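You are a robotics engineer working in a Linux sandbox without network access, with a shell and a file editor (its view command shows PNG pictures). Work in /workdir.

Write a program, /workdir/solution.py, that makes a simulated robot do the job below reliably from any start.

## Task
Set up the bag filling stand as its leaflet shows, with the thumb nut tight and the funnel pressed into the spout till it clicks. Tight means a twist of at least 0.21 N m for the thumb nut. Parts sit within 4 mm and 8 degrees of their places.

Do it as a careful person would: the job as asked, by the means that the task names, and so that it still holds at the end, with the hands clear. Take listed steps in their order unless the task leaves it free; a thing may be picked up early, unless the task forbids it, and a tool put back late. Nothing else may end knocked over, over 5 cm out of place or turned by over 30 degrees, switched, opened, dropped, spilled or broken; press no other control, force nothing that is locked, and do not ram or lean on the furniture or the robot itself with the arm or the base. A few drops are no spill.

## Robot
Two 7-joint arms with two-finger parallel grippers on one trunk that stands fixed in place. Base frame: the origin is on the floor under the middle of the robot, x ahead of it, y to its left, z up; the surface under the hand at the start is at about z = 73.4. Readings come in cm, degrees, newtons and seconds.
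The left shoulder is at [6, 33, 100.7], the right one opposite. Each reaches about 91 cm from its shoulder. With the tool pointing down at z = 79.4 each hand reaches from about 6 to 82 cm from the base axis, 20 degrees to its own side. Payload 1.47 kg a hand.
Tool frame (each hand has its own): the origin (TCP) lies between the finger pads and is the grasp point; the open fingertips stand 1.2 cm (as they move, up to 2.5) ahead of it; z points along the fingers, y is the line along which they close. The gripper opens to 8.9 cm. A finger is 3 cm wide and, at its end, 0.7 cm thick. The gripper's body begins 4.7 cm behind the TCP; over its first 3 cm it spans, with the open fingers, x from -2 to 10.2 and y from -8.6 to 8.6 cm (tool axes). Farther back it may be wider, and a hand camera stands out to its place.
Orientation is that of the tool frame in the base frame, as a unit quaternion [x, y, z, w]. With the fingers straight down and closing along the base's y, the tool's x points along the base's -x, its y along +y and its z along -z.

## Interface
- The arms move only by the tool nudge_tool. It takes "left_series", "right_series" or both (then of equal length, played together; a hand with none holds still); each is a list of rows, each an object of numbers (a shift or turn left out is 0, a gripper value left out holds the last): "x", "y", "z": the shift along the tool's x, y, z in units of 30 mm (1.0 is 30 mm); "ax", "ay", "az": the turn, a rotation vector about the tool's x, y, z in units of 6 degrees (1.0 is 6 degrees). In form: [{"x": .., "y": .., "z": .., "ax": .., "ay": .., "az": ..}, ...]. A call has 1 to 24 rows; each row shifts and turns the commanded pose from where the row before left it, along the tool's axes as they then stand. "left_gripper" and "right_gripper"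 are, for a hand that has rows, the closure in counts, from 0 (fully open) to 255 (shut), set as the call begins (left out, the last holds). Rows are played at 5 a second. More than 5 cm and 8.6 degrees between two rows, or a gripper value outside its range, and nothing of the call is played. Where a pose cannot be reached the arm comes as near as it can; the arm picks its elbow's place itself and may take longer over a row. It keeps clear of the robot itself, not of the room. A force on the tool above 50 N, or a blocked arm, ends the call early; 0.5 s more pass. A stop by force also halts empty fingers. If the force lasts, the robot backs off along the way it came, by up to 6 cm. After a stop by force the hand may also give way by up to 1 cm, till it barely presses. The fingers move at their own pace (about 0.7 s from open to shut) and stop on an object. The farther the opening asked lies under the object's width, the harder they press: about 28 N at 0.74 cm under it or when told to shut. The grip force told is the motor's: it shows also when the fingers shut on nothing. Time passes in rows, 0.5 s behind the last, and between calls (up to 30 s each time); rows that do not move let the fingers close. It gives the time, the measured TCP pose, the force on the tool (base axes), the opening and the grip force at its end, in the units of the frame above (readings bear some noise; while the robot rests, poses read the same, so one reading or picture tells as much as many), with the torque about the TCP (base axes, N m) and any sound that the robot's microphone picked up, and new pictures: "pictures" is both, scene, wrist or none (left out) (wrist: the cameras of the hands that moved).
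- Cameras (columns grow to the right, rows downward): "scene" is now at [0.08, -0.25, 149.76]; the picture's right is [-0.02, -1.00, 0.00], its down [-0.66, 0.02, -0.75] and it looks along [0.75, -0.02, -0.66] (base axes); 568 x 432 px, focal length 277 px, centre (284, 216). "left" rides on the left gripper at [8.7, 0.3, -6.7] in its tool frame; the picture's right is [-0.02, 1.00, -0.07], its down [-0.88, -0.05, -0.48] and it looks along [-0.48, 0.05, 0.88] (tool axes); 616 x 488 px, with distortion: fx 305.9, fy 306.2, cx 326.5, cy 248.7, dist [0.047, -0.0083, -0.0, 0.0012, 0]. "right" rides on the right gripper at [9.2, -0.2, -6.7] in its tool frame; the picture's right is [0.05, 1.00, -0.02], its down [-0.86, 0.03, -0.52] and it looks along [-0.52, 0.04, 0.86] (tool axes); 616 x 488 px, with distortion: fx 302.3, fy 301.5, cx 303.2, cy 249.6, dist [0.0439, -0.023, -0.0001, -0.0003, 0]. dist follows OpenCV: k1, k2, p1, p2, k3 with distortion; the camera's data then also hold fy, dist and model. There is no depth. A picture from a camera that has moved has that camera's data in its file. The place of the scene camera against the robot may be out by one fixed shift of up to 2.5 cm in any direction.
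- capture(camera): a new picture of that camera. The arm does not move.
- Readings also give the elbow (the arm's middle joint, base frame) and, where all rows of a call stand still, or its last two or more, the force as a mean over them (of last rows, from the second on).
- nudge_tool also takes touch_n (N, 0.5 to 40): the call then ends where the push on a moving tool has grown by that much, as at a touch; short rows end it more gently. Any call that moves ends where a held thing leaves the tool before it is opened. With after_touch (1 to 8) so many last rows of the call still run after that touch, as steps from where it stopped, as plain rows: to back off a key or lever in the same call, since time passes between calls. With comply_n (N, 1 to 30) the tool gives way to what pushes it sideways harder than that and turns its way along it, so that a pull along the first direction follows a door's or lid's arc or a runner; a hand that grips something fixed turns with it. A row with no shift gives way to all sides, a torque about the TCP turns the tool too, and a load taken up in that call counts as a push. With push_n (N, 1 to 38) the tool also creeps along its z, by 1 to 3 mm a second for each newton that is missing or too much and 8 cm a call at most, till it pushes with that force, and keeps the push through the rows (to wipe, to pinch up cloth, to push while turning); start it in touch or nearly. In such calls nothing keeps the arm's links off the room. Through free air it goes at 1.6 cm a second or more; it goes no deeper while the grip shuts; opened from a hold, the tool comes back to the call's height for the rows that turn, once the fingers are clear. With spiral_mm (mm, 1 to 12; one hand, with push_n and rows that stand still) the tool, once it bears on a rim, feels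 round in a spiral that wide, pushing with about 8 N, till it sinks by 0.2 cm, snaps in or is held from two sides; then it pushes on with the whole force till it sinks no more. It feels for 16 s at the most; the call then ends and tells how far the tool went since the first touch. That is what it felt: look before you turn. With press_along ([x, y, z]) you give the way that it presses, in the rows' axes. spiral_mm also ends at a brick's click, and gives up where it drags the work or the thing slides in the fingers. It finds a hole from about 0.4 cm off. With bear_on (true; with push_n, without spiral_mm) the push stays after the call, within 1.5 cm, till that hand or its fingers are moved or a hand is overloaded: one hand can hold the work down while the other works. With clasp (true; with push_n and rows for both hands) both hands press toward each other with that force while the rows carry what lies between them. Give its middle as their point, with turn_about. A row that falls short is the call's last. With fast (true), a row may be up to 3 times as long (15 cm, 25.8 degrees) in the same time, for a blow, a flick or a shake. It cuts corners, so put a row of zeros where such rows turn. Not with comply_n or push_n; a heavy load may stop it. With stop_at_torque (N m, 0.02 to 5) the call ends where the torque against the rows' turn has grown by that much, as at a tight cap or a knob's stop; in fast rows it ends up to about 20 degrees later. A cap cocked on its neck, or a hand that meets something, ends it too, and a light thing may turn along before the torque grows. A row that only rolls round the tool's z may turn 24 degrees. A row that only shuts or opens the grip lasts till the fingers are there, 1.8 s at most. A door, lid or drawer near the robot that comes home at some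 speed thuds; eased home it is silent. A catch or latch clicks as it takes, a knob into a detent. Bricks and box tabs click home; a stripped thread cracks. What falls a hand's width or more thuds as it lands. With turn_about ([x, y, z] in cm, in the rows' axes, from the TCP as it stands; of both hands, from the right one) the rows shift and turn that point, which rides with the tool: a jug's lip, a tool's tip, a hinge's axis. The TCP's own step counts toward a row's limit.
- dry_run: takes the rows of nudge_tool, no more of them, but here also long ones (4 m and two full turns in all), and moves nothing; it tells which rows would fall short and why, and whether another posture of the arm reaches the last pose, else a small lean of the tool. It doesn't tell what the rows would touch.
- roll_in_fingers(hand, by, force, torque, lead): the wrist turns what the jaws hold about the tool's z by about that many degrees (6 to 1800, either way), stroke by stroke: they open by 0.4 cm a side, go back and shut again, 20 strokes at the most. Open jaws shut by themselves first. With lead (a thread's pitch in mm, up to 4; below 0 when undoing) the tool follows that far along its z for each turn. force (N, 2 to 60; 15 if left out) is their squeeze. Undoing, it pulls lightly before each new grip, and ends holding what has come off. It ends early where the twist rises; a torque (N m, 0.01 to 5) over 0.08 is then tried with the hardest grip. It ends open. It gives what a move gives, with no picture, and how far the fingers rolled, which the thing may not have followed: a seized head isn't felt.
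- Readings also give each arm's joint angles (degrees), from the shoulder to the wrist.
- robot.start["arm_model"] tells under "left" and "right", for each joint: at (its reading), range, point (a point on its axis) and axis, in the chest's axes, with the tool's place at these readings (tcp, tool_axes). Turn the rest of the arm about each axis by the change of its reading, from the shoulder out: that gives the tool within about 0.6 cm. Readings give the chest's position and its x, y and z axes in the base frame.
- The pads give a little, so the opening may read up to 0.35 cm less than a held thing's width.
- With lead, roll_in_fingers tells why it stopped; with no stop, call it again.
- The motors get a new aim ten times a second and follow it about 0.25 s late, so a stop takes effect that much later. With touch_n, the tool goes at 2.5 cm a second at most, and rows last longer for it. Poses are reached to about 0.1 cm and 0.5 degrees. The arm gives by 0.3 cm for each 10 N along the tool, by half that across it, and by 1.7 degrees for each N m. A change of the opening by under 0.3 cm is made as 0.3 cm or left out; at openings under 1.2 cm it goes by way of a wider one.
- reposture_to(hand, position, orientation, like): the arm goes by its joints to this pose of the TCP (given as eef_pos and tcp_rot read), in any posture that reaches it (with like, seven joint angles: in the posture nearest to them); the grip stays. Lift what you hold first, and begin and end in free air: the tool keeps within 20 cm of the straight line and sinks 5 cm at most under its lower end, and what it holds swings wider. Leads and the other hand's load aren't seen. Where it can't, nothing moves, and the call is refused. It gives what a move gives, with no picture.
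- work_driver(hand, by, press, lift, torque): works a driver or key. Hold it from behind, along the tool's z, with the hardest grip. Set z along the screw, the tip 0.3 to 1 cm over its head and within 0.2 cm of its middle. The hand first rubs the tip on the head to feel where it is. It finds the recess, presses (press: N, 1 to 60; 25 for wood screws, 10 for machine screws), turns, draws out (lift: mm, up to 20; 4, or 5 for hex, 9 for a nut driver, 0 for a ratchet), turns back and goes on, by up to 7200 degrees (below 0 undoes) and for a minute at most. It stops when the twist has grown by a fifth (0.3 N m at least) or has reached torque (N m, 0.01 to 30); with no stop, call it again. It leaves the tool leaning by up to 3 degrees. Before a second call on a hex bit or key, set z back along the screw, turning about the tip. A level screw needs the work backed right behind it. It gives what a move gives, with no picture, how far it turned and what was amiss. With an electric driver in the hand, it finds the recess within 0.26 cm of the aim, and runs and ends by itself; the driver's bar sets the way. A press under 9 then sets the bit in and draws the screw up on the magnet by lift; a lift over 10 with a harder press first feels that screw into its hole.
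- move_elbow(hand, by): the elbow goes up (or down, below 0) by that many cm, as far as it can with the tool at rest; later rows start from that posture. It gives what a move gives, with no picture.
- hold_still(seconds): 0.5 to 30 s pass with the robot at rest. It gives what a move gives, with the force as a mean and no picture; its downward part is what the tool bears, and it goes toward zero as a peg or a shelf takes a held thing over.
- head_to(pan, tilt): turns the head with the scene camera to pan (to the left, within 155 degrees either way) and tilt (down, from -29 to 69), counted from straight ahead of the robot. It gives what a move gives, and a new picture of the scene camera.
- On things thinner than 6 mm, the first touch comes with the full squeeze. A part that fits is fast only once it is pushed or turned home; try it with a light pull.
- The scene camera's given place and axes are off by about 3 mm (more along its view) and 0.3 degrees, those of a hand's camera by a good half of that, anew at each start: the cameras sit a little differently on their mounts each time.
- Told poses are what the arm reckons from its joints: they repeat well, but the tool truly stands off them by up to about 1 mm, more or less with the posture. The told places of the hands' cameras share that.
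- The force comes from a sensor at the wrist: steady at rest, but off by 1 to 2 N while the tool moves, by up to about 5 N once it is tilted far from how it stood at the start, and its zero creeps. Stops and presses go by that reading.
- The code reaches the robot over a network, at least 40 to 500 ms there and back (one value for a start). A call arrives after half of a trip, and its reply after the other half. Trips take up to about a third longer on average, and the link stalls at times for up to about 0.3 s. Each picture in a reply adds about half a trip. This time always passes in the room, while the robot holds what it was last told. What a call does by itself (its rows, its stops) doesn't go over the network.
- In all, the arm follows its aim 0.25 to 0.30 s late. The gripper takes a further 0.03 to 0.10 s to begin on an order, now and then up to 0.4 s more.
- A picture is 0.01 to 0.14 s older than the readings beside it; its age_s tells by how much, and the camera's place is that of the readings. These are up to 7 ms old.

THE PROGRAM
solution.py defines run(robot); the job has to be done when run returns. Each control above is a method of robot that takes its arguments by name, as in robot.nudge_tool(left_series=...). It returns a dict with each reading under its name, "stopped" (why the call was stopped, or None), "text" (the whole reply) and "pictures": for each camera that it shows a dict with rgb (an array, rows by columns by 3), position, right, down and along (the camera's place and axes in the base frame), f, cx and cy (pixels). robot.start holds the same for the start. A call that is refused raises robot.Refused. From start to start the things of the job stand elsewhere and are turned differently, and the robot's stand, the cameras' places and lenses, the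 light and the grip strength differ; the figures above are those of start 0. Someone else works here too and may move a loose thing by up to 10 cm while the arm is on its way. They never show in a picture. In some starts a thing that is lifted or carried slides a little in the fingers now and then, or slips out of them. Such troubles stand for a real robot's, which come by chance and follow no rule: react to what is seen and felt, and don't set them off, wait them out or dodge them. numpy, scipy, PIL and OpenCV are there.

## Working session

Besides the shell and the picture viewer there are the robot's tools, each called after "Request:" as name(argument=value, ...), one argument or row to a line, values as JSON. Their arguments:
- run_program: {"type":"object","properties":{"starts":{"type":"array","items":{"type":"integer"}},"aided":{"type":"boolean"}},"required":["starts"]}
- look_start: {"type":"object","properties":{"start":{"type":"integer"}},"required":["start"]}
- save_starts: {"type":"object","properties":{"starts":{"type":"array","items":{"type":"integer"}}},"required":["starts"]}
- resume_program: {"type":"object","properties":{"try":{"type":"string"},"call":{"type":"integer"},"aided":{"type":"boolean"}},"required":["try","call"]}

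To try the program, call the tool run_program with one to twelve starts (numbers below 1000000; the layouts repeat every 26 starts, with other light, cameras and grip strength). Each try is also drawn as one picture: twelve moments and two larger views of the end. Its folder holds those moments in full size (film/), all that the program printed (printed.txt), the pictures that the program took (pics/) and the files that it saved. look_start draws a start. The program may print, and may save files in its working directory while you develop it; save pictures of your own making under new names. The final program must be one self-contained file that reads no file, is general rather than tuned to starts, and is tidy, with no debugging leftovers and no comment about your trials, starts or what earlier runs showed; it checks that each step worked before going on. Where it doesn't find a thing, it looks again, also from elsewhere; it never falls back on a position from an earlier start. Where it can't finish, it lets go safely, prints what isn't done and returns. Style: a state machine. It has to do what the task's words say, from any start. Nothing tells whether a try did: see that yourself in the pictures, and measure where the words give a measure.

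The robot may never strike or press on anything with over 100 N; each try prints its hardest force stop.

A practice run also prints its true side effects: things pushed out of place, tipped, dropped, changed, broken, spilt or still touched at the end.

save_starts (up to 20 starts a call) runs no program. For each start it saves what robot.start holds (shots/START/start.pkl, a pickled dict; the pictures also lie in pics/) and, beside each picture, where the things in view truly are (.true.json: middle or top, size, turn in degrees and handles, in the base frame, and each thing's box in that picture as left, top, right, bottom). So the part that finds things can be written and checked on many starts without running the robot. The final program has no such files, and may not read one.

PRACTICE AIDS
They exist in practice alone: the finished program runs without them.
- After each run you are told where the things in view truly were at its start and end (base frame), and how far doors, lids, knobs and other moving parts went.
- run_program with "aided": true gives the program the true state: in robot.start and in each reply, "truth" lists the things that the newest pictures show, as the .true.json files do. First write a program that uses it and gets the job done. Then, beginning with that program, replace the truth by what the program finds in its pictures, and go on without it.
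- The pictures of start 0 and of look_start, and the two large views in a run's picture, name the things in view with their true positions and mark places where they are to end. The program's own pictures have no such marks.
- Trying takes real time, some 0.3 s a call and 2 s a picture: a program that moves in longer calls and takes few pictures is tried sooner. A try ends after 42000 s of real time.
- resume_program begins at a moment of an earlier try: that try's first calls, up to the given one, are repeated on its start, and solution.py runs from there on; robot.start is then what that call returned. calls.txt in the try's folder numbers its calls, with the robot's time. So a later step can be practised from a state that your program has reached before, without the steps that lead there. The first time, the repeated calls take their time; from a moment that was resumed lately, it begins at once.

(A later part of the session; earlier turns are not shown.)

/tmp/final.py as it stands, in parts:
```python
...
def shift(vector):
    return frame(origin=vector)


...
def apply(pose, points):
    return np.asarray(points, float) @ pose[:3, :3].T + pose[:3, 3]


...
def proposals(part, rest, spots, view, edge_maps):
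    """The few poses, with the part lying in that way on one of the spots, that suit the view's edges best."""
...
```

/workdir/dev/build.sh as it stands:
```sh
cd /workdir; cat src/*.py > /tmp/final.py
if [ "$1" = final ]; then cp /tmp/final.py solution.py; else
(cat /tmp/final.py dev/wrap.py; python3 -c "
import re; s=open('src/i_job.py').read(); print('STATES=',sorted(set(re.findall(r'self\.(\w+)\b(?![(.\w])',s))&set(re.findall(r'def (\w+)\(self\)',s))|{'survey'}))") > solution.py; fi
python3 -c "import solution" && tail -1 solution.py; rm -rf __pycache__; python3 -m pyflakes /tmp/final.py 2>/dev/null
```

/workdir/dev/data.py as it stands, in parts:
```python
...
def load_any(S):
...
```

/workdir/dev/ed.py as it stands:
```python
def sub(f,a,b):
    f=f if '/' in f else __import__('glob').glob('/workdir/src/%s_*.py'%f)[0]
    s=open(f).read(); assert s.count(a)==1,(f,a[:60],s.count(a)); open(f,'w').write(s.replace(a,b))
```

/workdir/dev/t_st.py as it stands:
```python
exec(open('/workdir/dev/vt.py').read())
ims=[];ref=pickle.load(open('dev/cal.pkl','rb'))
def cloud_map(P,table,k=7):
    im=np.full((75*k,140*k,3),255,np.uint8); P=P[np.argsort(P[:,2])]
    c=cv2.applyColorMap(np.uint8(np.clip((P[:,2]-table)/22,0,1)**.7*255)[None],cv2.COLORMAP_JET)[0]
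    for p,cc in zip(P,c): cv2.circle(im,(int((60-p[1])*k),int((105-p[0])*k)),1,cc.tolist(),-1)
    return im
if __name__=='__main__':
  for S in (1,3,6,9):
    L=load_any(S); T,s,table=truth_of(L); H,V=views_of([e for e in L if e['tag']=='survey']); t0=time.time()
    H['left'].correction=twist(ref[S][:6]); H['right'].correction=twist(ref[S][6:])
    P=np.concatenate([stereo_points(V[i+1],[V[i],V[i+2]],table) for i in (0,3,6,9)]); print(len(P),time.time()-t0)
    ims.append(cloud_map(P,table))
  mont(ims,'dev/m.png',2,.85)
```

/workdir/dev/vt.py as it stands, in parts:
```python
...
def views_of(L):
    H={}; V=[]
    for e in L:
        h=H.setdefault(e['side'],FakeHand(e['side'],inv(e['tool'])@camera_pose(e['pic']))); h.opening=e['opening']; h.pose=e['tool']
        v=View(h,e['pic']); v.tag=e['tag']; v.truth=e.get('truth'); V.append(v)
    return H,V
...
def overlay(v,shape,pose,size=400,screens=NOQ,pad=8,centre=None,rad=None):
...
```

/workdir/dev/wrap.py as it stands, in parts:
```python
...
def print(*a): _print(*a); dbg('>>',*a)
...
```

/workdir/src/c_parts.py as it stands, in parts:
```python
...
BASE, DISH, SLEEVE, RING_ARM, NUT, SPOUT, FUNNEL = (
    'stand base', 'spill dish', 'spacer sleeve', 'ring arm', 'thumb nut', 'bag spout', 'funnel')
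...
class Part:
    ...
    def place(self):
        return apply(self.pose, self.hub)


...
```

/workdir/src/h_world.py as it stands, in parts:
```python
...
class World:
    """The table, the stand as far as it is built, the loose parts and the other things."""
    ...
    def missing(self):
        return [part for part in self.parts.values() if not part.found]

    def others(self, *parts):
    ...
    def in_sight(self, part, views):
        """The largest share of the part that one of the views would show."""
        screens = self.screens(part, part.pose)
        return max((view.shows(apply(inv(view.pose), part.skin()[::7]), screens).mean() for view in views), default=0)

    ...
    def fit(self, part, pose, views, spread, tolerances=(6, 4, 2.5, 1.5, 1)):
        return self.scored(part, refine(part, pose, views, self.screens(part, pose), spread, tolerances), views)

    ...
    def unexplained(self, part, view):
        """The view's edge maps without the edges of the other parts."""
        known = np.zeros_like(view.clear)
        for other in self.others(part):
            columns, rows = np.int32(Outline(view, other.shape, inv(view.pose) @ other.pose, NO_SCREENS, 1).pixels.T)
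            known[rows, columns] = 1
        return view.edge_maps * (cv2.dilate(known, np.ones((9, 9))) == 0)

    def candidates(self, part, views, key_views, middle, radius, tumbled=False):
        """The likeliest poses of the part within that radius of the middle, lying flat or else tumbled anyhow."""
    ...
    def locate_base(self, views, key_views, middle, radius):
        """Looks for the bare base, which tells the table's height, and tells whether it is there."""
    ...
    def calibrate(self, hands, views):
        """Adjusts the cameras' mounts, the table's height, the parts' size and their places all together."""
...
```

```bash
cd /workdir && cat > /tmp/t1.py <<'E'
exec(open('/workdir/dev/t_st.py').read().split("if __name__")[0])
L=load_any(10); T={}
for e in L[::-1]: T.update(e['truth'])
H,V=views_of([e for e in L if e['tag'] in('survey','start')]); W=World(); K=V[3::3]
W.locate_base(V,K[1::2],(57,0),42); W.calibrate(list(H.values()),V); p=W.parts[NUT]; p.pose=shift((37.7,-2.5,W.table))
print(W.parts[BASE].place(),[round(W.in_sight(p,[v]),1) for v in V],W.fit(p,p.pose,V,(.5,.5,0,0,0,20))[0])
print([(round(s,2),apply(q,p.hub)) for s,q in W.candidates(p,V,K,W.parts[BASE].place(),42)])
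for v in K: print([(round(s,2),apply(q,p.hub)[:2]) for s,q in proposals(p,p.rests[0],np.array([(x,y,W.table) for x in np.arange(30,90,.6) for y in np.arange(-40,30,.6)]),v,W.unexplained(p,v))])
E
python3 /tmp/t1.py 2>&1 | sed 's/np.float64//g;s/array//g'; grep 'locate True thumb' runs/020_start10/dbg.txt runs/021_start36/dbg.txt | cut -c1-150
```

```text
[63.79 -5.73 74.08] [(1.0), (1.0), (0.0), (0.2), (1.0), (0.0), (0.0), (0.0), (1.0), (1.0), (1.0), (0.0), (0.0), (0.5)] 0.3927186455792322
[(0.13, ([42.15, -5.35, 74.4 ])), (0.12, ([ 87.42, -18.59,  74.4 ])), (0.09, ([ 88.01, -18.98,  74.39]))]
[]
[((0.59), ([ 87., -19.])), ((0.39), ([ 62.4, -23.8])), ((0.32), ([ 67.8, -28. ]))]
[((0.69), ([ 87., -16.])), ((0.49), ([34.8, -9.4])), ((0.48), ([ 68.4, -29.2]))]
[((0.68), ([ 87. , -17.8])), ((0.4), ([ 60.6, -27.4])), ((0.39), ([ 64.8, -23.8]))]
runs/020_start10/dbg.txt:  locate True thumb nut like 0.67 thumb nut err [-0.   -0.   -0.21] tilt 0.0/0 16.5s
runs/020_start10/dbg.txt:  locate True thumb nut like 0.53 thumb nut err [-0.07  0.03 -0.04] tilt 0.0/0 0.3s
runs/021_start36/dbg.txt:  locate True thumb nut like 0.67 thumb nut err [-0.12 -0.12 -0.03] tilt 0.0/0 21.1s
```

```bash
cd /workdir && head -5 /tmp/t1.py > /tmp/t2.py && cat >> /tmp/t2.py <<'E'
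cv2.imwrite('/workdir/dev/m.png',np.hstack([overlay(V[i],p.shape,p.pose,200,NOQ,50) for i in (0,1,4,8,9,10)]))
E
python3 /tmp/t2.py
```

```text
(no output)
```

View /workdir/dev/m.png

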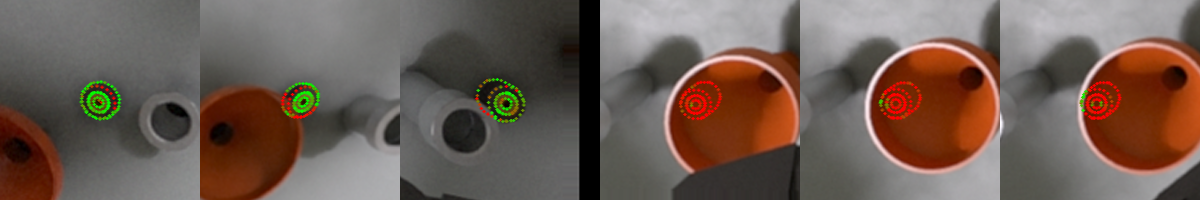

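```bash
cd /workdir && cat > /tmp/e.py <<'E'
exec(open('dev/ed.py').read())
sub('h','''        return [part for part in self.parts.values() if not part.found]
''','''        """The parts still to be found, the largest first, since it may hide a smaller one."""
        return sorted((part for part in self.parts.values() if not part.found), key=lambda part: -part.shape.radius)
''')
E
python3 /tmp/e.py; sh dev/build.sh >/dev/null
```

```text
(no output)
```

Request:
run_program(
  starts=[57,58,59,60,61,62],
  aided=true,
)

```text
start 57: the program ran to its end; ended at 724 s after 446 calls; force stops 0; side effects: none; picture: runs/024_start57/film.png
truly, at the start (base frame, cm): spill dish middle [62.8, 36.5, 74.7], turned 37.0 degrees; spacer sleeve middle [54.1, 24.9, 79.8], turned -111.0 degrees; ring arm middle [50.2, 34.1, 74.2], turned -157.0 degrees; bag spout middle [53.3, 10.6, 76.5], turned 160.0 degrees; thumb nut middle [65.4, 28.8, 74.1], turned 147.0 degrees; filling funnel middle [57.7, -3.7, 77.2], turned -72.0 degrees; burnt bar middle [56.1, -20.2, 75.1], turned -127.0 degrees; bar rest middle [56.1, -20.2, 74.0], turned -127.0 degrees; terminal nut middle [67.1, -24.5, 81.8], turned -75.0 degrees; funnel rest middle [69.9, -5.3, 74.8], turned -126.0 degrees; filling stand base middle [67.9, 11.3, 81.8], turned -100.0 degrees
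truly, at the end (base frame, cm): spill dish middle [65.9, 11.9, 75.9], turned 83.0 degrees; spacer sleeve middle [73.5, 10.9, 81.0], turned -104.0 degrees; ring arm middle [69.1, 11.4, 88.1], turned -99.0 degrees; bag spout middle [65.8, 11.9, 87.2], turned 70.0 degrees; thumb nut middle [73.4, 10.8, 89.5], turned -128.0 degrees; filling funnel middle [60.8, 8.6, 79.1], turned -58.0 degrees; scrap tray middle [61.5, -54.0, 74.5], turned -84.0 degrees; sealer press arm middle [75.4, -54.5, 99.8], turned to 100.0 degrees (shut 0.0, open 100.0)
truly, parts that move: sealer press arm turns from 0 (shut) to 100 (open) degrees: 100 at the start, 100 to 100 on the way, 100 at the end
The stand base is found.
Setback: the spill dish has slipped out of the fingers.
The spill dish is in its place.
The spacer sleeve is in its place.
Setback: the ring arm has slipped out of the fingers.
The ring arm is in its place.
The thumb nut is in its place.
The thumb nut is tight at 0.33 N m.
Setback: the bag spout has slipped out of the fingers.
The bag spout is in its place.
Setback: the funnel has slipped out of the fingers.
Setback: the funnel is not in its place.
Setback: the right hand has no free way.
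Setback: there is no way to put the funnel down.
Setback: there is no way to put the funnel down.
Setback: there is no way to put the funnel down.
Setback: there is no way to put the funnel down.
Setback: there is no way to put the funnel down.
Setback: there is no way to put the funnel down.
Not done: the funnel is not in its place; the funnel has not clicked.

start 58: the program ran to its end; ended at 801 s after 409 calls; force stops 0; side effects: none; picture: runs/024_start58/film.png
truly, at the start (base frame, cm): spill dish middle [80.1, 4.1, 73.5], turned -70.0 degrees; spacer sleeve middle [67.1, -6.8, 78.7], turned -83.0 degrees; ring arm middle [63.1, 7.6, 73.0], turned 169.0 degrees; bag spout middle [55.4, -31.0, 75.4], turned -57.0 degrees; thumb nut middle [74.9, -33.8, 72.9], turned -145.0 degrees; filling funnel middle [50.3, -12.4, 76.1], turned -158.0 degrees; funnel rest middle [64.1, -37.5, 73.7], turned -75.0 degrees; burnt bar middle [50.1, -55.2, 73.8], turned -65.0 degrees; bar rest middle [50.1, -55.2, 72.8], turned -65.0 degrees; filling stand base middle [66.1, -20.3, 80.8], turned -127.0 degrees; terminal nut middle [64.0, -63.4, 79.8], turned -101.0 degrees; new bar middle [62.2, -72.5, 78.6], turned -101.0 degrees
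truly, at the end (base frame, cm): spill dish middle [64.2, -18.9, 74.7], turned -109.0 degrees; spacer sleeve middle [70.6, -23.9, 80.0], turned -48.0 degrees; ring arm middle [67.0, -21.0, 87.2], turned -128.0 degrees; bag spout middle [64.2, -19.0, 86.4], turned 44.0 degrees; thumb nut middle [70.6, -23.8, 88.7], turned -48.0 degrees; filling funnel middle [64.2, -19.0, 92.0], turned 160.0 degrees; burnt bar middle [50.1, -55.2, 73.8], turned -65.0 degrees; bar rest middle [50.1, -55.2, 72.8], turned -65.0 degrees; terminal nut middle [64.0, -63.4, 79.8], turned -101.0 degrees; new bar middle [62.2, -72.5, 78.6], turned -101.0 degrees; terminal nut middle [60.4, -81.6, 79.8], turned -101.0 degrees; scrap tray middle [44.7, -85.3, 73.3], turned -82.0 degrees; bag sealer middle [61.3, -75.7, 77.6], turned -101.0 degrees
truly, parts that move: sealer press arm turns from 0 (shut) to 100 (open) degrees: 100 at the start, 100 to 100 on the way, 100 at the end
The stand base is found.
Setback: the spill dish has slipped out of the fingers.
Setback: the spill dish is not in its place.
The spill dish is in its place.
The spacer sleeve is in its place.
Setback: the ring arm has slipped out of the fingers.
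The ring arm is in its place.
The thumb nut is in its place.
The thumb nut is tight at 0.37 N m.
Setback: the bag spout has slipped out of the fingers.
The bag spout is in its place.
Setback: the funnel has slipped out of the fingers.
The funnel is in its place.
The funnel has clicked into the spout.
The bag filling stand is set up.

start 59: the program ran to its end; ended at 952 s after 432 calls; force stops 0; side effects: none; picture: runs/024_start59/film.png
truly, at the start (base frame, cm): spill dish middle [63.9, 15.3, 73.8], turned -14.0 degrees; spacer sleeve middle [52.0, -4.9, 79.0], turned -125.0 degrees; ring arm middle [49.5, -22.5, 73.4], turned 173.0 degrees; bag spout middle [71.6, 5.0, 75.7], turned -80.0 degrees; thumb nut middle [45.5, -10.8, 73.3], turned -26.0 degrees; filling funnel middle [67.4, -28.5, 76.4], turned 11.0 degrees; burnt bar middle [52.7, -44.1, 74.4], turned -125.0 degrees; bar rest middle [52.7, -44.1, 73.2], turned -125.0 degrees; filling stand base middle [66.3, -9.7, 81.0], turned -51.0 degrees; terminal nut middle [66.0, -49.0, 81.4], turned -90.0 degrees; funnel rest middle [74.5, -29.2, 74.0], turned -124.0 degrees; new bar middle [66.0, -59.7, 80.0], turned -90.0 degrees
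truly, at the end (base frame, cm): spill dish middle [64.5, -10.9, 75.1], turned -123.0 degrees; spacer sleeve middle [70.7, -6.1, 80.2], turned -119.0 degrees; ring arm middle [67.2, -8.9, 87.4], turned 129.0 degrees; bag spout middle [64.5, -11.1, 86.5], turned 57.0 degrees; thumb nut middle [70.6, -6.1, 88.8], turned 157.0 degrees; filling funnel middle [64.5, -11.1, 92.1], turned 139.0 degrees; burnt bar middle [52.7, -44.1, 74.4], turned -125.0 degrees; bar rest middle [52.7, -44.1, 73.2], turned -125.0 degrees; terminal nut middle [66.0, -49.0, 81.4], turned -90.0 degrees; sealer press arm middle [66.0, -81.5, 100.2], turned to 100.0 degrees (shut 0.0, open 100.0); new bar middle [66.0, -59.7, 80.0], turned -90.0 degrees; terminal nut middle [66.0, -70.4, 81.4], turned -90.0 degrees; bag sealer middle [65.7, -63.6, 78.8], turned -90.0 degrees; scrap tray middle [52.5, -80.7, 73.7], turned -83.0 degrees
truly, parts that move: sealer press arm turns from 0 (shut) to 100 (open) degrees: 100 at the start, 100 to 100 on the way, 100 at the end
The stand base is found.
Setback: the spill dish has slipped out of the fingers.
Setback: the spill dish is not in its place.
The spill dish is in its place.
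The spacer sleeve is in its place.
Setback: the ring arm has slipped out of the fingers.
The ring arm is in its place.
The thumb nut is in its place.
The thumb nut is tight at 0.33 N m.
Setback: the bag spout has slipped out of the fingers.
The bag spout is in its place.
Setback: the funnel has slipped out of the fingers.
The funnel is in its place.
The funnel has clicked into the spout.
The bag filling stand is set up.

start 60: the program ran to its end; ended at 753 s after 422 calls; force stops 0; side effects: none; picture: runs/024_start60/film.png
truly, at the start (base frame, cm): spill dish middle [70.2, 34.3, 74.1], turned 27.0 degrees; spacer sleeve middle [64.2, 26.4, 79.5], turned -58.0 degrees; ring arm middle [57.3, 9.4, 73.6], turned 38.0 degrees; bag spout middle [59.7, 36.3, 76.1], turned -51.0 degrees; thumb nut middle [42.0, 17.5, 73.6], turned 139.0 degrees; filling funnel middle [72.4, -4.3, 76.8], turned 34.0 degrees; funnel rest middle [69.3, 1.2, 74.3], turned -116.0 degrees; burnt bar middle [58.3, -23.0, 74.5], turned -73.0 degrees; bar rest middle [58.3, -23.0, 73.4], turned -73.0 degrees; filling stand base middle [69.2, 16.9, 81.6], turned -64.0 degrees; terminal nut middle [78.1, -22.9, 81.0], turned -83.0 degrees; new bar middle [79.3, -32.9, 79.7], turned -83.0 degrees
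truly, at the end (base frame, cm): spill dish middle [67.0, 16.0, 75.4], turned 167.0 degrees; spacer sleeve middle [74.3, 19.7, 80.7], turned -32.0 degrees; ring arm middle [70.1, 17.6, 88.2], turned 116.0 degrees; bag spout middle [67.0, 16.1, 87.3], turned -81.0 degrees; thumb nut middle [74.3, 19.6, 89.7], turned -38.0 degrees; filling funnel middle [81.2, 4.3, 76.1], turned 90.0 degrees; scrap tray middle [64.8, -56.3, 73.9], turned -30.0 degrees
truly, parts that move: sealer press arm turns from 0 (shut) to 100 (open) degrees: 100 at the start, 100 to 100 on the way, 100 at the end
The stand base is found.
Setback: the spill dish has slipped out of the fingers.
The spill dish is in its place.
The spacer sleeve is in its place.
Setback: the ring arm has slipped out of the fingers.
The ring arm is in its place.
The thumb nut is in its place.
The thumb nut is tight at 0.36 N m.
Setback: the bag spout has slipped out of the fingers.
The bag spout is in its place.
Setback: the funnel has slipped out of the fingers.
Setback: the funnel has slipped out of the fingers.
Setback: neither hand can take the funnel as it lies.
Setback: neither hand can take the funnel as it lies.
Setback: neither hand can take the funnel as it lies.
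Setback: neither hand can take the funnel as it lies.
Setback: neither hand can take the funnel as it lies.
Setback: neither hand can take the funnel as it lies.
Setback: neither hand can take the funnel as it lies.
Not done: the funnel is not in its place; the funnel has not clicked.

start 61: the program ran to its end; ended at 1055 s after 543 calls; force stops 1, the hardest at 50 N; side effects: none; picture: runs/024_start61/film.png
truly, at the start (base frame, cm): spill dish middle [65.0, 5.6, 74.8], turned -74.0 degrees; spacer sleeve middle [73.5, -5.3, 80.2], turned -99.0 degrees; ring arm middle [64.5, -9.8, 74.4], turned 89.0 degrees; bag spout middle [54.6, 1.2, 76.8], turned 18.0 degrees; thumb nut middle [54.9, -19.0, 74.3], turned 27.0 degrees; filling funnel middle [62.4, -40.0, 77.5], turned -84.0 degrees; filling stand base middle [69.1, -23.7, 82.3], turned -103.0 degrees; burnt bar middle [51.0, -52.7, 75.2], turned -90.0 degrees; bar rest middle [51.0, -52.7, 74.1], turned -90.0 degrees; funnel rest middle [67.3, -48.2, 75.0], turned -104.0 degrees; terminal nut middle [61.1, -59.7, 81.9], turned -101.0 degrees
truly, at the end (base frame, cm): spill dish middle [66.7, -23.2, 76.1], turned -125.0 degrees; spacer sleeve middle [74.7, -24.9, 81.4], turned -137.0 degrees; ring arm middle [70.0, -24.2, 88.8], turned -98.0 degrees; bag spout middle [66.5, -23.8, 87.9], turned 64.0 degrees; thumb nut middle [74.6, -24.9, 90.3], turned -40.0 degrees; filling funnel middle [66.5, -23.8, 93.7], turned -64.0 degrees; burnt bar middle [51.0, -52.7, 75.2], turned -90.0 degrees; bar rest middle [51.0, -52.7, 74.1], turned -90.0 degrees; terminal nut middle [61.1, -59.7, 81.9], turned -101.0 degrees; new bar middle [59.1, -69.7, 80.6], turned -101.0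 degrees; terminal nut middle [57.1, -79.7, 81.9], turned -101.0 degrees; bag sealer middle [58.1, -73.3, 79.5], turned -101.0 degrees; scrap tray middle [42.7, -86.9, 74.7], turned -103.0 degrees
truly, parts that move: sealer press arm turns from 0 (shut) to 100 (open) degrees: 100 at the start, 100 to 100 on the way, 100 at the end
The stand base is found.
Setback: the spill dish has slipped out of the fingers.
The spill dish is in its place.
The spacer sleeve is in its place.
Setback: the ring arm has slipped out of the fingers.
Setback: the ring arm is not in its place.
The ring arm is in its place.
The thumb nut is in its place.
The thumb nut is tight at 0.33 N m.
Setback: the bag spout has slipped out of the fingers.
Setback: the bag spout is not in its place.
The bag spout is in its place.
Setback: the funnel has slipped out of the fingers.
The funnel is in its place.
The funnel has clicked into the spout.
Setback: the spill dish is no longer in its place.
Setback: neither hand can take the spill dish as it lies.
Setback: neither hand can take the spill dish as it lies.
Setback: neither hand can take the spill dish as it lies.
Setback: neither hand can take the spill dish as it lies.
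Setback: neither hand can take the spill dish as it lies.
Setback: neither hand can take the spill dish as it lies.
Setback: neither hand can take the spill dish as it lies.
Setback: the right hand has no free way.
Not done: the spill dish is not in its place.

start 62: the program ran to its end; ended at 795 s after 440 calls; force stops 0; side effects: none; picture: runs/024_start62/film.png
truly, at the start (base frame, cm): spill dish middle [72.3, 17.8, 74.4], turned -62.0 degrees; spacer sleeve middle [66.9, 6.5, 79.6], turned -139.0 degrees; ring arm middle [48.7, -21.3, 73.9], turned 44.0 degrees; bag spout middle [38.6, 4.1, 76.3], turned -35.0 degrees; thumb nut middle [37.7, -2.5, 73.9], turned 133.0 degrees; filling funnel middle [40.7, -10.1, 77.0], turned 84.0 degrees; funnel rest middle [63.9, -26.8, 74.6], turned 130.0 degrees; terminal nut middle [66.1, -50.0, 81.0], turned -93.0 degrees; burnt bar middle [49.7, -51.5, 74.8], turned -138.0 degrees; bar rest middle [49.7, -51.5, 73.8], turned -138.0 degrees; filling stand base middle [66.1, -6.2, 81.7], turned -100.0 degrees; new bar middle [65.6, -59.7, 79.8], turned -93.0 degrees; bag sealer middle [65.1, -63.1, 78.8], turned -93.0 degrees; terminal nut middle [65.1, -69.3, 81.0], turned -93.0 degrees
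truly, at the end (base frame, cm): spill dish middle [63.8, -5.8, 75.6], turned -56.0 degrees; ring arm middle [67.2, -6.6, 88.1], turned 79.0 degrees; bag spout middle [63.8, -6.0, 87.2], turned 34.0 degrees; thumb nut middle [71.6, -7.5, 89.6], turned 127.0 degrees; filling funnel middle [63.8, -6.0, 92.9], turned 95.0 degrees; burnt bar middle [49.7, -51.5, 74.8], turned -138.0 degrees; bar rest middle [49.7, -51.5, 73.8], turned -138.0 degrees; sealer press arm middle [64.6, -79.2, 97.9], turned to 100.0 degrees (shut 0.0, open 100.0); new bar middle [65.6, -59.7, 79.8], turned -93.0 degrees; terminal nut middle [66.1, -50.0, 81.0], turned -93.0 degrees; scrap tray middle [49.2, -78.5, 74.3], turned -47.0 degrees; terminal nut middle [65.1, -69.3, 81.0], turned -93.0 degrees; bag sealer middle [65.1, -63.1, 78.8], turned -93.0 degrees
truly, parts that move: sealer press arm turns from 0 (shut) to 100 (open) degrees: 100 at the start, 100 to 100 on the way, 100 at the end
The stand base is found.
Setback: the spill dish has slipped out of the fingers.
The spill dish is in its place.
The spacer sleeve is in its place.
Setback: the ring arm has slipped out of the fingers.
The ring arm is in its place.
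The thumb nut is in its place.
The thumb nut is tight at 0.38 N m.
Setback: the bag spout has slipped out of the fingers.
The bag spout is in its place.
Setback: the funnel has slipped out of the fingers.
The funnel is in its place.
The funnel has clicked into the spout.
The bag filling stand is set up.
```

```bash
cd /workdir && cat src/i_job.py
```

```text
# ----------------------------------------------------------------------------
# The state machine
# ----------------------------------------------------------------------------

SURVEYS = ((57, 32, 10), (45, 42, 16), (66, 22, 4))
SURVEY_HEIGHT, WORK_RADIUS = 41, 42
HOVER, TOUCH, FIRM = 0.8, 4, 8
TIGHT_AIM, NUT_NEAR = 1.55 * 0.21, 0.3
HARDEST_PRESS = 44
MOST_STEPS, MOST_SETBACKS = 500, 8


class Job:
    """Sets up the stand. Each state does one step, checks it and returns the next state, or raises a Setback."""

    def __init__(self, robot):
        self.link, self.world = Link(robot), World()
        self.hands = [Hand(self.link, side) for side in ('left', 'right')]
        self.hand, self.part = self.hands[0], None
        self.plan = self.goal = self.stroke = self.stroke_start = None
        self.expected_gap = self.twist = 0.0
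        self.surveyed = self.nut_tight = self.funnel_clicked = False
        self.setbacks, self.failed_takes, self.news = 0, [], set()

    def run(self, state):
        for _ in range(MOST_STEPS):
            try:
                state = state()
            except Setback as setback:
                print(f'Setback: {setback}.')
                self.setbacks += 1
                state = self.recover
            if state is None or self.setbacks > MOST_SETBACKS:
                break
        self.finish()

    def achieved(self, news):
        """Tells of a finished step. One that is finished for the first time starts the count of setbacks anew."""
        print(news)
        if news not in self.news:
            self.setbacks, self.failed_takes = 0, []
        self.news.add(news)

    # ---- Moves that several states share

    def travel(self, hand, goal, opening=None):
        """Takes the hand, with what it holds, through free space to the goal; the other hand makes way first."""
        if hand is not self.hand:
            self.travel(self.hand, self.hand.parking)
            self.hand = hand
        space = self.world.space(hand.part)
        if not hand.part:
            hand.straighten(space)
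        path = space.route(hand, goal, opening, 2, 15)
        if not path and goal is not hand.halt:
            self.travel(hand, hand.halt)
            hand.straighten(space)
        path = path or space.route(hand, goal, opening, 2, 0) or space.route(hand, goal, opening, 0.6, 0)
        if not path:
            raise Setback(f'the {hand.side} hand has no free way')
        hand.play(path, opening)
        if apart(hand.pose, goal) > 2:
            raise Setback(f'the {hand.side} hand was stopped on its way')
        hand.tare()

    def look_down(self, hand, spot, height):
        """Three views from high over a spot, far enough apart for stereo."""
        space, views = self.world.space(), []
        for offset in ((6, 0), (0, -6 * hand.outward), (0, 0)):
            for rise in range(0, 12, 2):
                eye = np.r_[np.add(spot[:2], offset), space.table + height + rise]
                pose = hand.within_reach(hand.camera_at(eye, 0, -33 * Y), 2)
                if space.gap(pose, hand.boxes(FULL_OPENING)) > 2.5:
                    break
            self.travel(hand, pose, FULL_OPENING)
            views.append(hand.look())
        return views

    def look_aslant(self, hand, part, distance, yaws):
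        """A view of the part from about that distance, from the best of the given sides; none if all are blocked."""
        middle, screens = apply(part.pose, part.shape.middle), self.world.screens(part, part.pose)
        poses = np.array([hand.looking_at(middle, distance + more, yaw, lean * Y)
                          for more in (0, 8) for yaw in yaws for lean in (0, -15, -30, -45)])
        costs = [8 * hidden(part.skin()[::20] - eye, screens - eye).mean() + np.linalg.norm(eye - middle) / 4
                 for eye in (poses @ hand.mount)[:, :3, 3]]
        index = self.world.space().best_pose(hand, poses, FULL_OPENING, extra=np.array(costs), least_gap=3)[1]
        if index is None:
            return []
        self.travel(hand, poses[index], FULL_OPENING)
        return [hand.look()]

    def look_twice(self, part):
        """A view from where the hand is and one from another side, with the stand's pose brought up to date."""
        yaws = yaw_and_lean(self.hand.pose)[0] + np.r_[-120:-59:20, 60:121:20]
        views = [self.hand.look()] + self.look_aslant(self.hand, part, 22, yaws)
        if not self.world.track_stand(views):
            raise Setback('the stand is not where it was')
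        return views

    def grasp(self, pose, width):
        """Feels the way to a nearby pose and shuts the fingers on something of that width."""
        hand = self.hand
        if apart(hand.pose, pose) > 0.6:
            hand.move(pose, 1.0, touch_n=TOUCH)
        if apart(hand.pose, pose) > 0.6:
            raise Setback(f'the fingers met something on their way to the {self.part.name}')
        hand.settle(pose)
        hand.tare()
        hand.set_opening(0)
        if abs(hand.opening - width) > 0.35:
            raise Setback(f'the fingers did not close on the {self.part.name}')

    def aim(self):
        """Looks at the held part and at the stand, and works out the tool pose that seats the one on the other."""
        world, hand, part = self.world, self.hand, self.part
        view = hand.look()
        if not world.track_held(view):
            raise Setback(f'the {part.name} is not in the fingers as it was')
        if not world.track_stand([view]):
            raise Setback('the stand is not where it was')
        self.goal = closest(world.seat(part) @ part.symmetries @ inv(hand.grip), self.goal)

    def short_of_goal(self):
        return self.hand.pose[2, 3] - self.goal[2, 3]

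    # ---- States: finding things

    def survey(self):
        """Finds the table, the base and the parts from above, and sets the cameras true on them."""
        world, views, stations = self.world, [hand.look() for hand in self.hands], []
        ahead, *asides = SURVEYS[self.setbacks % len(SURVEYS)]
        for hand in self.hands[::-1]:
            stations += [self.look_down(hand, (ahead, hand.outward * aside), SURVEY_HEIGHT) for aside in asides]
        views, key_views = views + sum(stations, []), [station[-1] for station in stations]
        if not world.locate_base(views, key_views if self.setbacks else key_views[1::2], (ahead, 0), WORK_RADIUS):
            raise Setback('the stand base is not in sight')
        world.calibrate(self.hands, views)
        middle = world.parts[BASE].place()
        for part in world.missing():
            world.locate(part, views, key_views, middle, WORK_RADIUS, CERTAIN)
        world.map_clutter(np.concatenate([stereo_points(view, others, world.table) for *others, view in stations]))
        for hand, side in itertools.product(self.hands, (-1, 1)):
            views += self.look_aslant(hand, world.parts[BASE], 23, side * np.arange(60, 121, 20))
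        world.calibrate(self.hands, views)
        self.surveyed = True
        self.achieved('The stand base is found.')
        return self.choose

    def search(self):
        """Looks for a missing part, first where it last was, then at the stand and all round it."""
        world, part, base = self.world, self.world.missing()[0], self.world.parts[BASE]
        stand, *around = base.place() + ((-6, 0, 0), (0, 26, 0), (0, -26, 0), (-22, 16, 0), (-22, -16, 0))
        last = [] if part.pose is None else [part.place() - 5 * X]
        free_hands = [hand for hand in self.hands if not hand.part]
        height, needed = (32, CERTAIN) if self.setbacks < 3 else (SURVEY_HEIGHT - self.setbacks % 2 * 6, RECOGNISED)
        for count, spot in enumerate([*last, stand, *around]):
            hand = min(free_hands, key=lambda hand: np.linalg.norm(hand.arm.shoulder - spot))
            views = self.look_down(hand, (np.clip(spot[0], 42, 68), np.clip(spot[1], -45, 45)), height)
            for side in (-1, 1) if spot is stand else ():
                views += self.look_aslant(hand, base, 23, side * np.arange(40, 121, 20))
            if (world.locate(part, views, views[-2:], spot, 28, needed)
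                    or last and count < 2 and world.locate(part, views, views[-2:], spot + 5 * X, 15, needed, True)):
                return self.choose
        raise Setback(f'the {part.name} is not in sight')

    def choose(self):
        """Picks the next step of the leaflet."""
        world = self.world
        waiting = [name for name in LEAFLET_ORDER if name not in world.fitted]
        if world.missing():
            return self.search
        if any(hand.part for hand in self.hands):
            return self.carry
        if NUT in world.fitted and not self.nut_tight:
            return self.reach_nut
        if not waiting:
            return self.check_stand if self.funnel_clicked else self.press_funnel
        self.part = world.parts[waiting[0]]
        self.plan = plan_transfer(world, self.hands, self.part, self.failed_takes)
        if not self.plan.hand:
            self.part.found = False
            raise Setback(f'neither hand can take the {self.part.name} as it lies')
        return self.approach

    # ---- States: bringing a part to its place

    def approach(self):
        """Comes down to the part in two stages, looking each time whether it still lies as planned."""
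        world, part, (_, hand, hold, planned, _) = self.world, self.part, self.plan
        take = planned
        self.failed_takes.append(planned)
        for rise in (7, 0):
            self.travel(hand, hand.within_reach(shift(rise * Z) @ take @ shift(-BACK_OFF * Z)), hold.opening)
            view = hand.look()
            if not world.track(part, [view]):
                raise Setback(f'the {part.name} is not where it was')
            take = closest(part.pose @ part.symmetries @ hold.pose, take)
            if world.notice_moves(view, part) or apart(take, planned) > 1.5:
                return self.choose
        self.plan = self.plan._replace(take=take)
        return self.take

    def take(self):
        part, (_, hand, hold, take, target) = self.part, self.plan
        hand.settle(take @ shift(-BACK_OFF * Z), 0.2)
        self.grasp(take, hold.width)
        self.link.sounds.clear()
        hand.part, hand.grip = part, inv(hold.pose)
        if hand.move(shift(3 * Z) @ hand.pose, 1.0, touch_n=FIRM)['stopped'] and hand.force[2] < -2:
            hand.let_go()
            return self.inspect
        return self.carry if target is None else self.set_down

    def carry(self):
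        world, hand, part = self.world, self.plan.hand, self.part
        view = hand.look()
        world.track_held(view)
        world.notice_moves(view, part)
        poses = world.seat(part) @ part.symmetries @ inv(hand.grip)
        index = world.space(part).best_pose(hand, poses, hand.opening + RELEASE, part.entry + HOVER, least_gap=0)[1]
        if index is None:
            return self.put_back
        self.goal = poses[index]
        self.travel(hand, hand.within_reach(shift((part.entry + HOVER + 4) * Z) @ self.goal))
        return self.align

    def align(self):
        """Brings the held part straight over its seat by sight."""
        for _ in range(5):
            self.aim()
            hover = shift((self.part.entry + HOVER) * Z) @ self.goal
            there = apart(self.hand.pose, hover) < 0.3
            self.hand.settle(hover)
            if there:
                return self.insert
        raise Setback(f'the {self.part.name} does not keep still over its place')

    def insert(self):
        """Lowers the part until it is home, feeling round for the way in where it bears on an edge."""
        hand, part = self.hand, self.part
        home = 0.2 + CATCH * (part.name == FUNNEL)
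        hand.tare()
        for attempt in range(5):
            hand.move(shift(-(self.short_of_goal() + 0.4) * Z) @ hand.pose, 0.3, touch_n=FIRM if attempt else TOUCH)
            if self.short_of_goal() > home:
                self.aim()
            if self.short_of_goal() > home:
                feeling = {'spiral_mm': 3} if attempt else {}
                hand.play([hand.pose] * 10, push_n=FIRM, press_along=(-hand.pose[2, :3]).tolist(), **feeling)
            if self.short_of_goal() <= home:
                hand.let_go()
                return self.inspect
            hand.relax()
        raise Setback(f'the {part.name} does not go home')

    def inspect(self):
        """Checks from two sides that the part sits in its place with the hand off it."""
        world, part = self.world, self.part
        if not world.seated(part, self.look_twice(part)):
            raise Setback(f'the {part.name} is not in its place')
        world.fitted.append(part.name)
        self.achieved(f'The {part.name} is in its place.')
        return self.choose

    def put_back(self):
        """Chooses where on the table to put a part that cannot be fitted as it is held."""
        hand, part = self.plan.hand, self.part
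        targets, costs = table_targets(self.world, part, 2)
        index = self.world.space(part).best_pose(hand, targets @ inv(hand.grip), hand.opening + RELEASE, 3, costs)[1]
        if index is None:
            raise Setback(f'there is no way to put the {part.name} down')
        self.plan = self.plan._replace(target=targets[index])
        return self.set_down

    def set_down(self):
        world, hand, part, target = self.world, self.plan.hand, self.part, self.plan.target
        self.travel(hand, shift(3 * Z) @ target @ inv(hand.grip))
        world.track_held(hand.look())
        hand.settle(shift(3 * Z) @ target @ inv(hand.grip), 0.2)
        hand.tare()
        hand.move(shift(-3.6 * Z) @ hand.pose, 0.3, touch_n=TOUCH)
        hand.let_go()
        world.track(part, [hand.look()])
        return self.choose

    # ---- States: running the thumb nut down, stroke by stroke

    def reach_nut(self):
        self.part, self.stroke = self.world.parts[NUT], plan_stroke(self.world, self.hands)
        self.expected_gap = self.world.nut_gap()
        self.travel(self.stroke.hand, self.stroke.first @ shift(-BACK_OFF * Z), self.stroke.hold.opening)
        return self.grip_nut

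    def stroke_pose(self, angle, rise=0.0):
        """The tool's pose so many degrees into the stroke, going down with the thread."""
        return (shift((rise - THREAD_PITCH * angle / 360) * Z) @ turn(-angle * Z, self.part.place()) @ self.stroke_start)

    def stroke_angle(self):
        return (20 - turn_vector(self.hand.pose @ inv(self.stroke_start))[2]) % 360 - 20

    def nut_flats(self):
        """The tool's pose at the pair of the nut's flats that lies nearest to the stroke's start."""
        return closest(self.part.pose @ self.part.symmetries @ self.stroke.hold.pose, self.stroke.first)

    def grip_nut(self):
        world = self.world
        if not world.track_nut([self.hand.look()]) or world.nut_gap() > max(self.expected_gap, 0) + 0.35:
            world.fitted.remove(NUT)
            raise Setback('the thumb nut does not run down the stud')
        self.grasp(self.nut_flats(), self.stroke.hold.width)
        self.stroke_start = self.hand.pose
        return self.turn_nut

    def turn_nut(self):
        free = self.world.nut_gap() > NUT_NEAR
        angles = np.linspace(0, self.stroke.sweep, 2 + int(self.stroke.sweep / (16 if free else 5)))
        reply = self.hand.play([self.stroke_pose(angle, -0.1) for angle in angles], stop_at_torque=0.15, fast=bool(free))
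        return self.tighten_nut if reply['stopped'] else self.swing_back

    def tighten_nut(self):
        """Turns on in small steps, bearing down to keep the stand still, until the twist is well over the one asked."""
        hand, axis, twists = self.hand, self.part.place(), [0, 0]
        for _ in range(20):
            hand.play([shift(GIVE * (hand.force - FIRM * Z)) @ turn(-2.5 * Z, axis) @ hand.pose] * 3)
            twists.append(hand.torque_about(axis)[2])
            self.twist = np.mean(twists[-3:])
            if self.twist > TIGHT_AIM or self.stroke_angle() > self.stroke.sweep + 10:
                break
        if self.twist < TIGHT_AIM:
            hand.relax()
            return self.swing_back
        hand.let_go()
        return self.check_nut

    def swing_back(self):
        hand, nut, angle = self.hand, self.part, self.stroke_angle()
        nut.pose = self.stroke_pose(angle) @ inv(self.stroke_start) @ nut.pose
        self.expected_gap -= THREAD_PITCH * angle / 360
        start = -turn_vector(self.nut_flats() @ inv(self.stroke_start))[2]
        hand.set_opening(self.stroke.hold.opening)
        way = [self.stroke_pose(back) for back in np.linspace(angle, start, 2 + int(abs(angle - start) / 20))]
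        hand.play(way[1:-1] + [self.nut_flats()] * 2, fast=True)
        return self.grip_nut

    def check_nut(self):
        """Checks that the twist came from the nut bearing on the ring arm, which now stands level."""
        world, ring_arm = self.world, self.world.parts[RING_ARM]
        ring_arm.pose = world.seat(ring_arm)
        views = self.look_twice(ring_arm)
        if not (world.seated(ring_arm, views) and world.track_nut(views)) or world.nut_gap() > NUT_NEAR + 0.2:
            ring_arm.found = self.part.found = True
            raise Setback('the thumb nut binds without clamping the ring arm')
        self.nut_tight = True
        self.achieved(f'The thumb nut is tight at {self.twist:.2f} N m.')
        return self.choose

    # ---- States: the funnel's catch and the last look

    def press_funnel(self):
        """Presses into the funnel's throat with the finger ends, a little harder each time, until it clicks."""
        hand, pose = plan_press(self.world, self.hands)
        self.travel(hand, shift(6 * Z) @ pose, PRESS_OPENING)
        hand.move(shift(-1.5 * Z) @ pose, 0.5, touch_n=TOUCH)
        for _ in range(30):
            if not self.link.heard('snap', 'click') and hand.force[2] < HARDEST_PRESS and apart(hand.pose, pose) < 2:
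                hand.play([shift(GIVE * hand.force * [1, 1, 0] - 0.2 * Z) @ hand.pose])
        self.funnel_clicked = self.link.heard('snap', 'click')
        hand.relax()
        hand.move(shift(6 * Z) @ hand.pose, 1.0)
        if not self.funnel_clicked:
            self.world.fitted.remove(FUNNEL)
            raise Setback('the funnel did not click')
        self.achieved('The funnel has clicked into the spout.')
        return self.choose

    def check_stand(self):
        """Checks that the parts which nothing clamps are still in their places."""
        world, parts = self.world, [self.world.parts[FUNNEL], self.world.parts[DISH]]
        views = [view for part, side in zip(parts, (-1, 1))
                 for view in self.look_aslant(self.hand, part, 28, side * np.arange(20, 121, 20))]
        if not world.track_stand(views):
            raise Setback('the stand is not where it was')
        for part in parts:
            if world.in_sight(part, views) > 0.6 and not world.seated(part, views):
                world.fitted.remove(part.name)
                self.funnel_clicked &= part.name != FUNNEL
                raise Setback(f'the {part.name} is no longer in its place')
        return None

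    # ---- Setbacks and the end

    def recover(self):
        """Frees the hand and chooses where to take up the work again."""
        hand, part = self.hand, self.hand.part
        if not self.surveyed:
            return self.survey
        if part and hand.holds_something():
            hand.relax()
            return self.choose if self.setbacks % 2 or self.world.missing() else self.put_back
        hand.let_go()
        if part and np.linalg.norm((part.place() - apply(self.world.seat(part), part.hub))[:2]) < 1:
            part.pose = closest(self.world.seat(part) @ part.symmetries, part.pose)
            return self.inspect
        if part:
            part.found = False
        return self.choose

    def finish(self):
        """Puts down whatever is still held, takes the hands clear and tells what is not done."""
        for hand in self.hands:
            with contextlib.suppress(Setback):
                if hand.part:
                    self.put_back()()
            with contextlib.suppress(Setback):
                if hand.part:
                    hand.move(shift((self.world.table - hand.pose[2, 3]) * Z) @ hand.pose, 0.4, touch_n=TOUCH)
                    hand.let_go()
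        with contextlib.suppress(Setback):
            if self.setbacks:
                self.hand.let_go()
            self.travel(self.hand, self.hand.parking)
        undone = [f'the {name} is not in its place' for name in LEAFLET_ORDER if name not in self.world.fitted]
        undone += ['the thumb nut is not tight'] * (not self.nut_tight)
        undone += ['the funnel has not clicked'] * (not self.funnel_clicked)
        print(f'Not done: {"; ".join(undone)}.' if undone else 'The bag filling stand is set up.')


def run(robot):
    job = Job(robot)
    job.run(job.survey)
```

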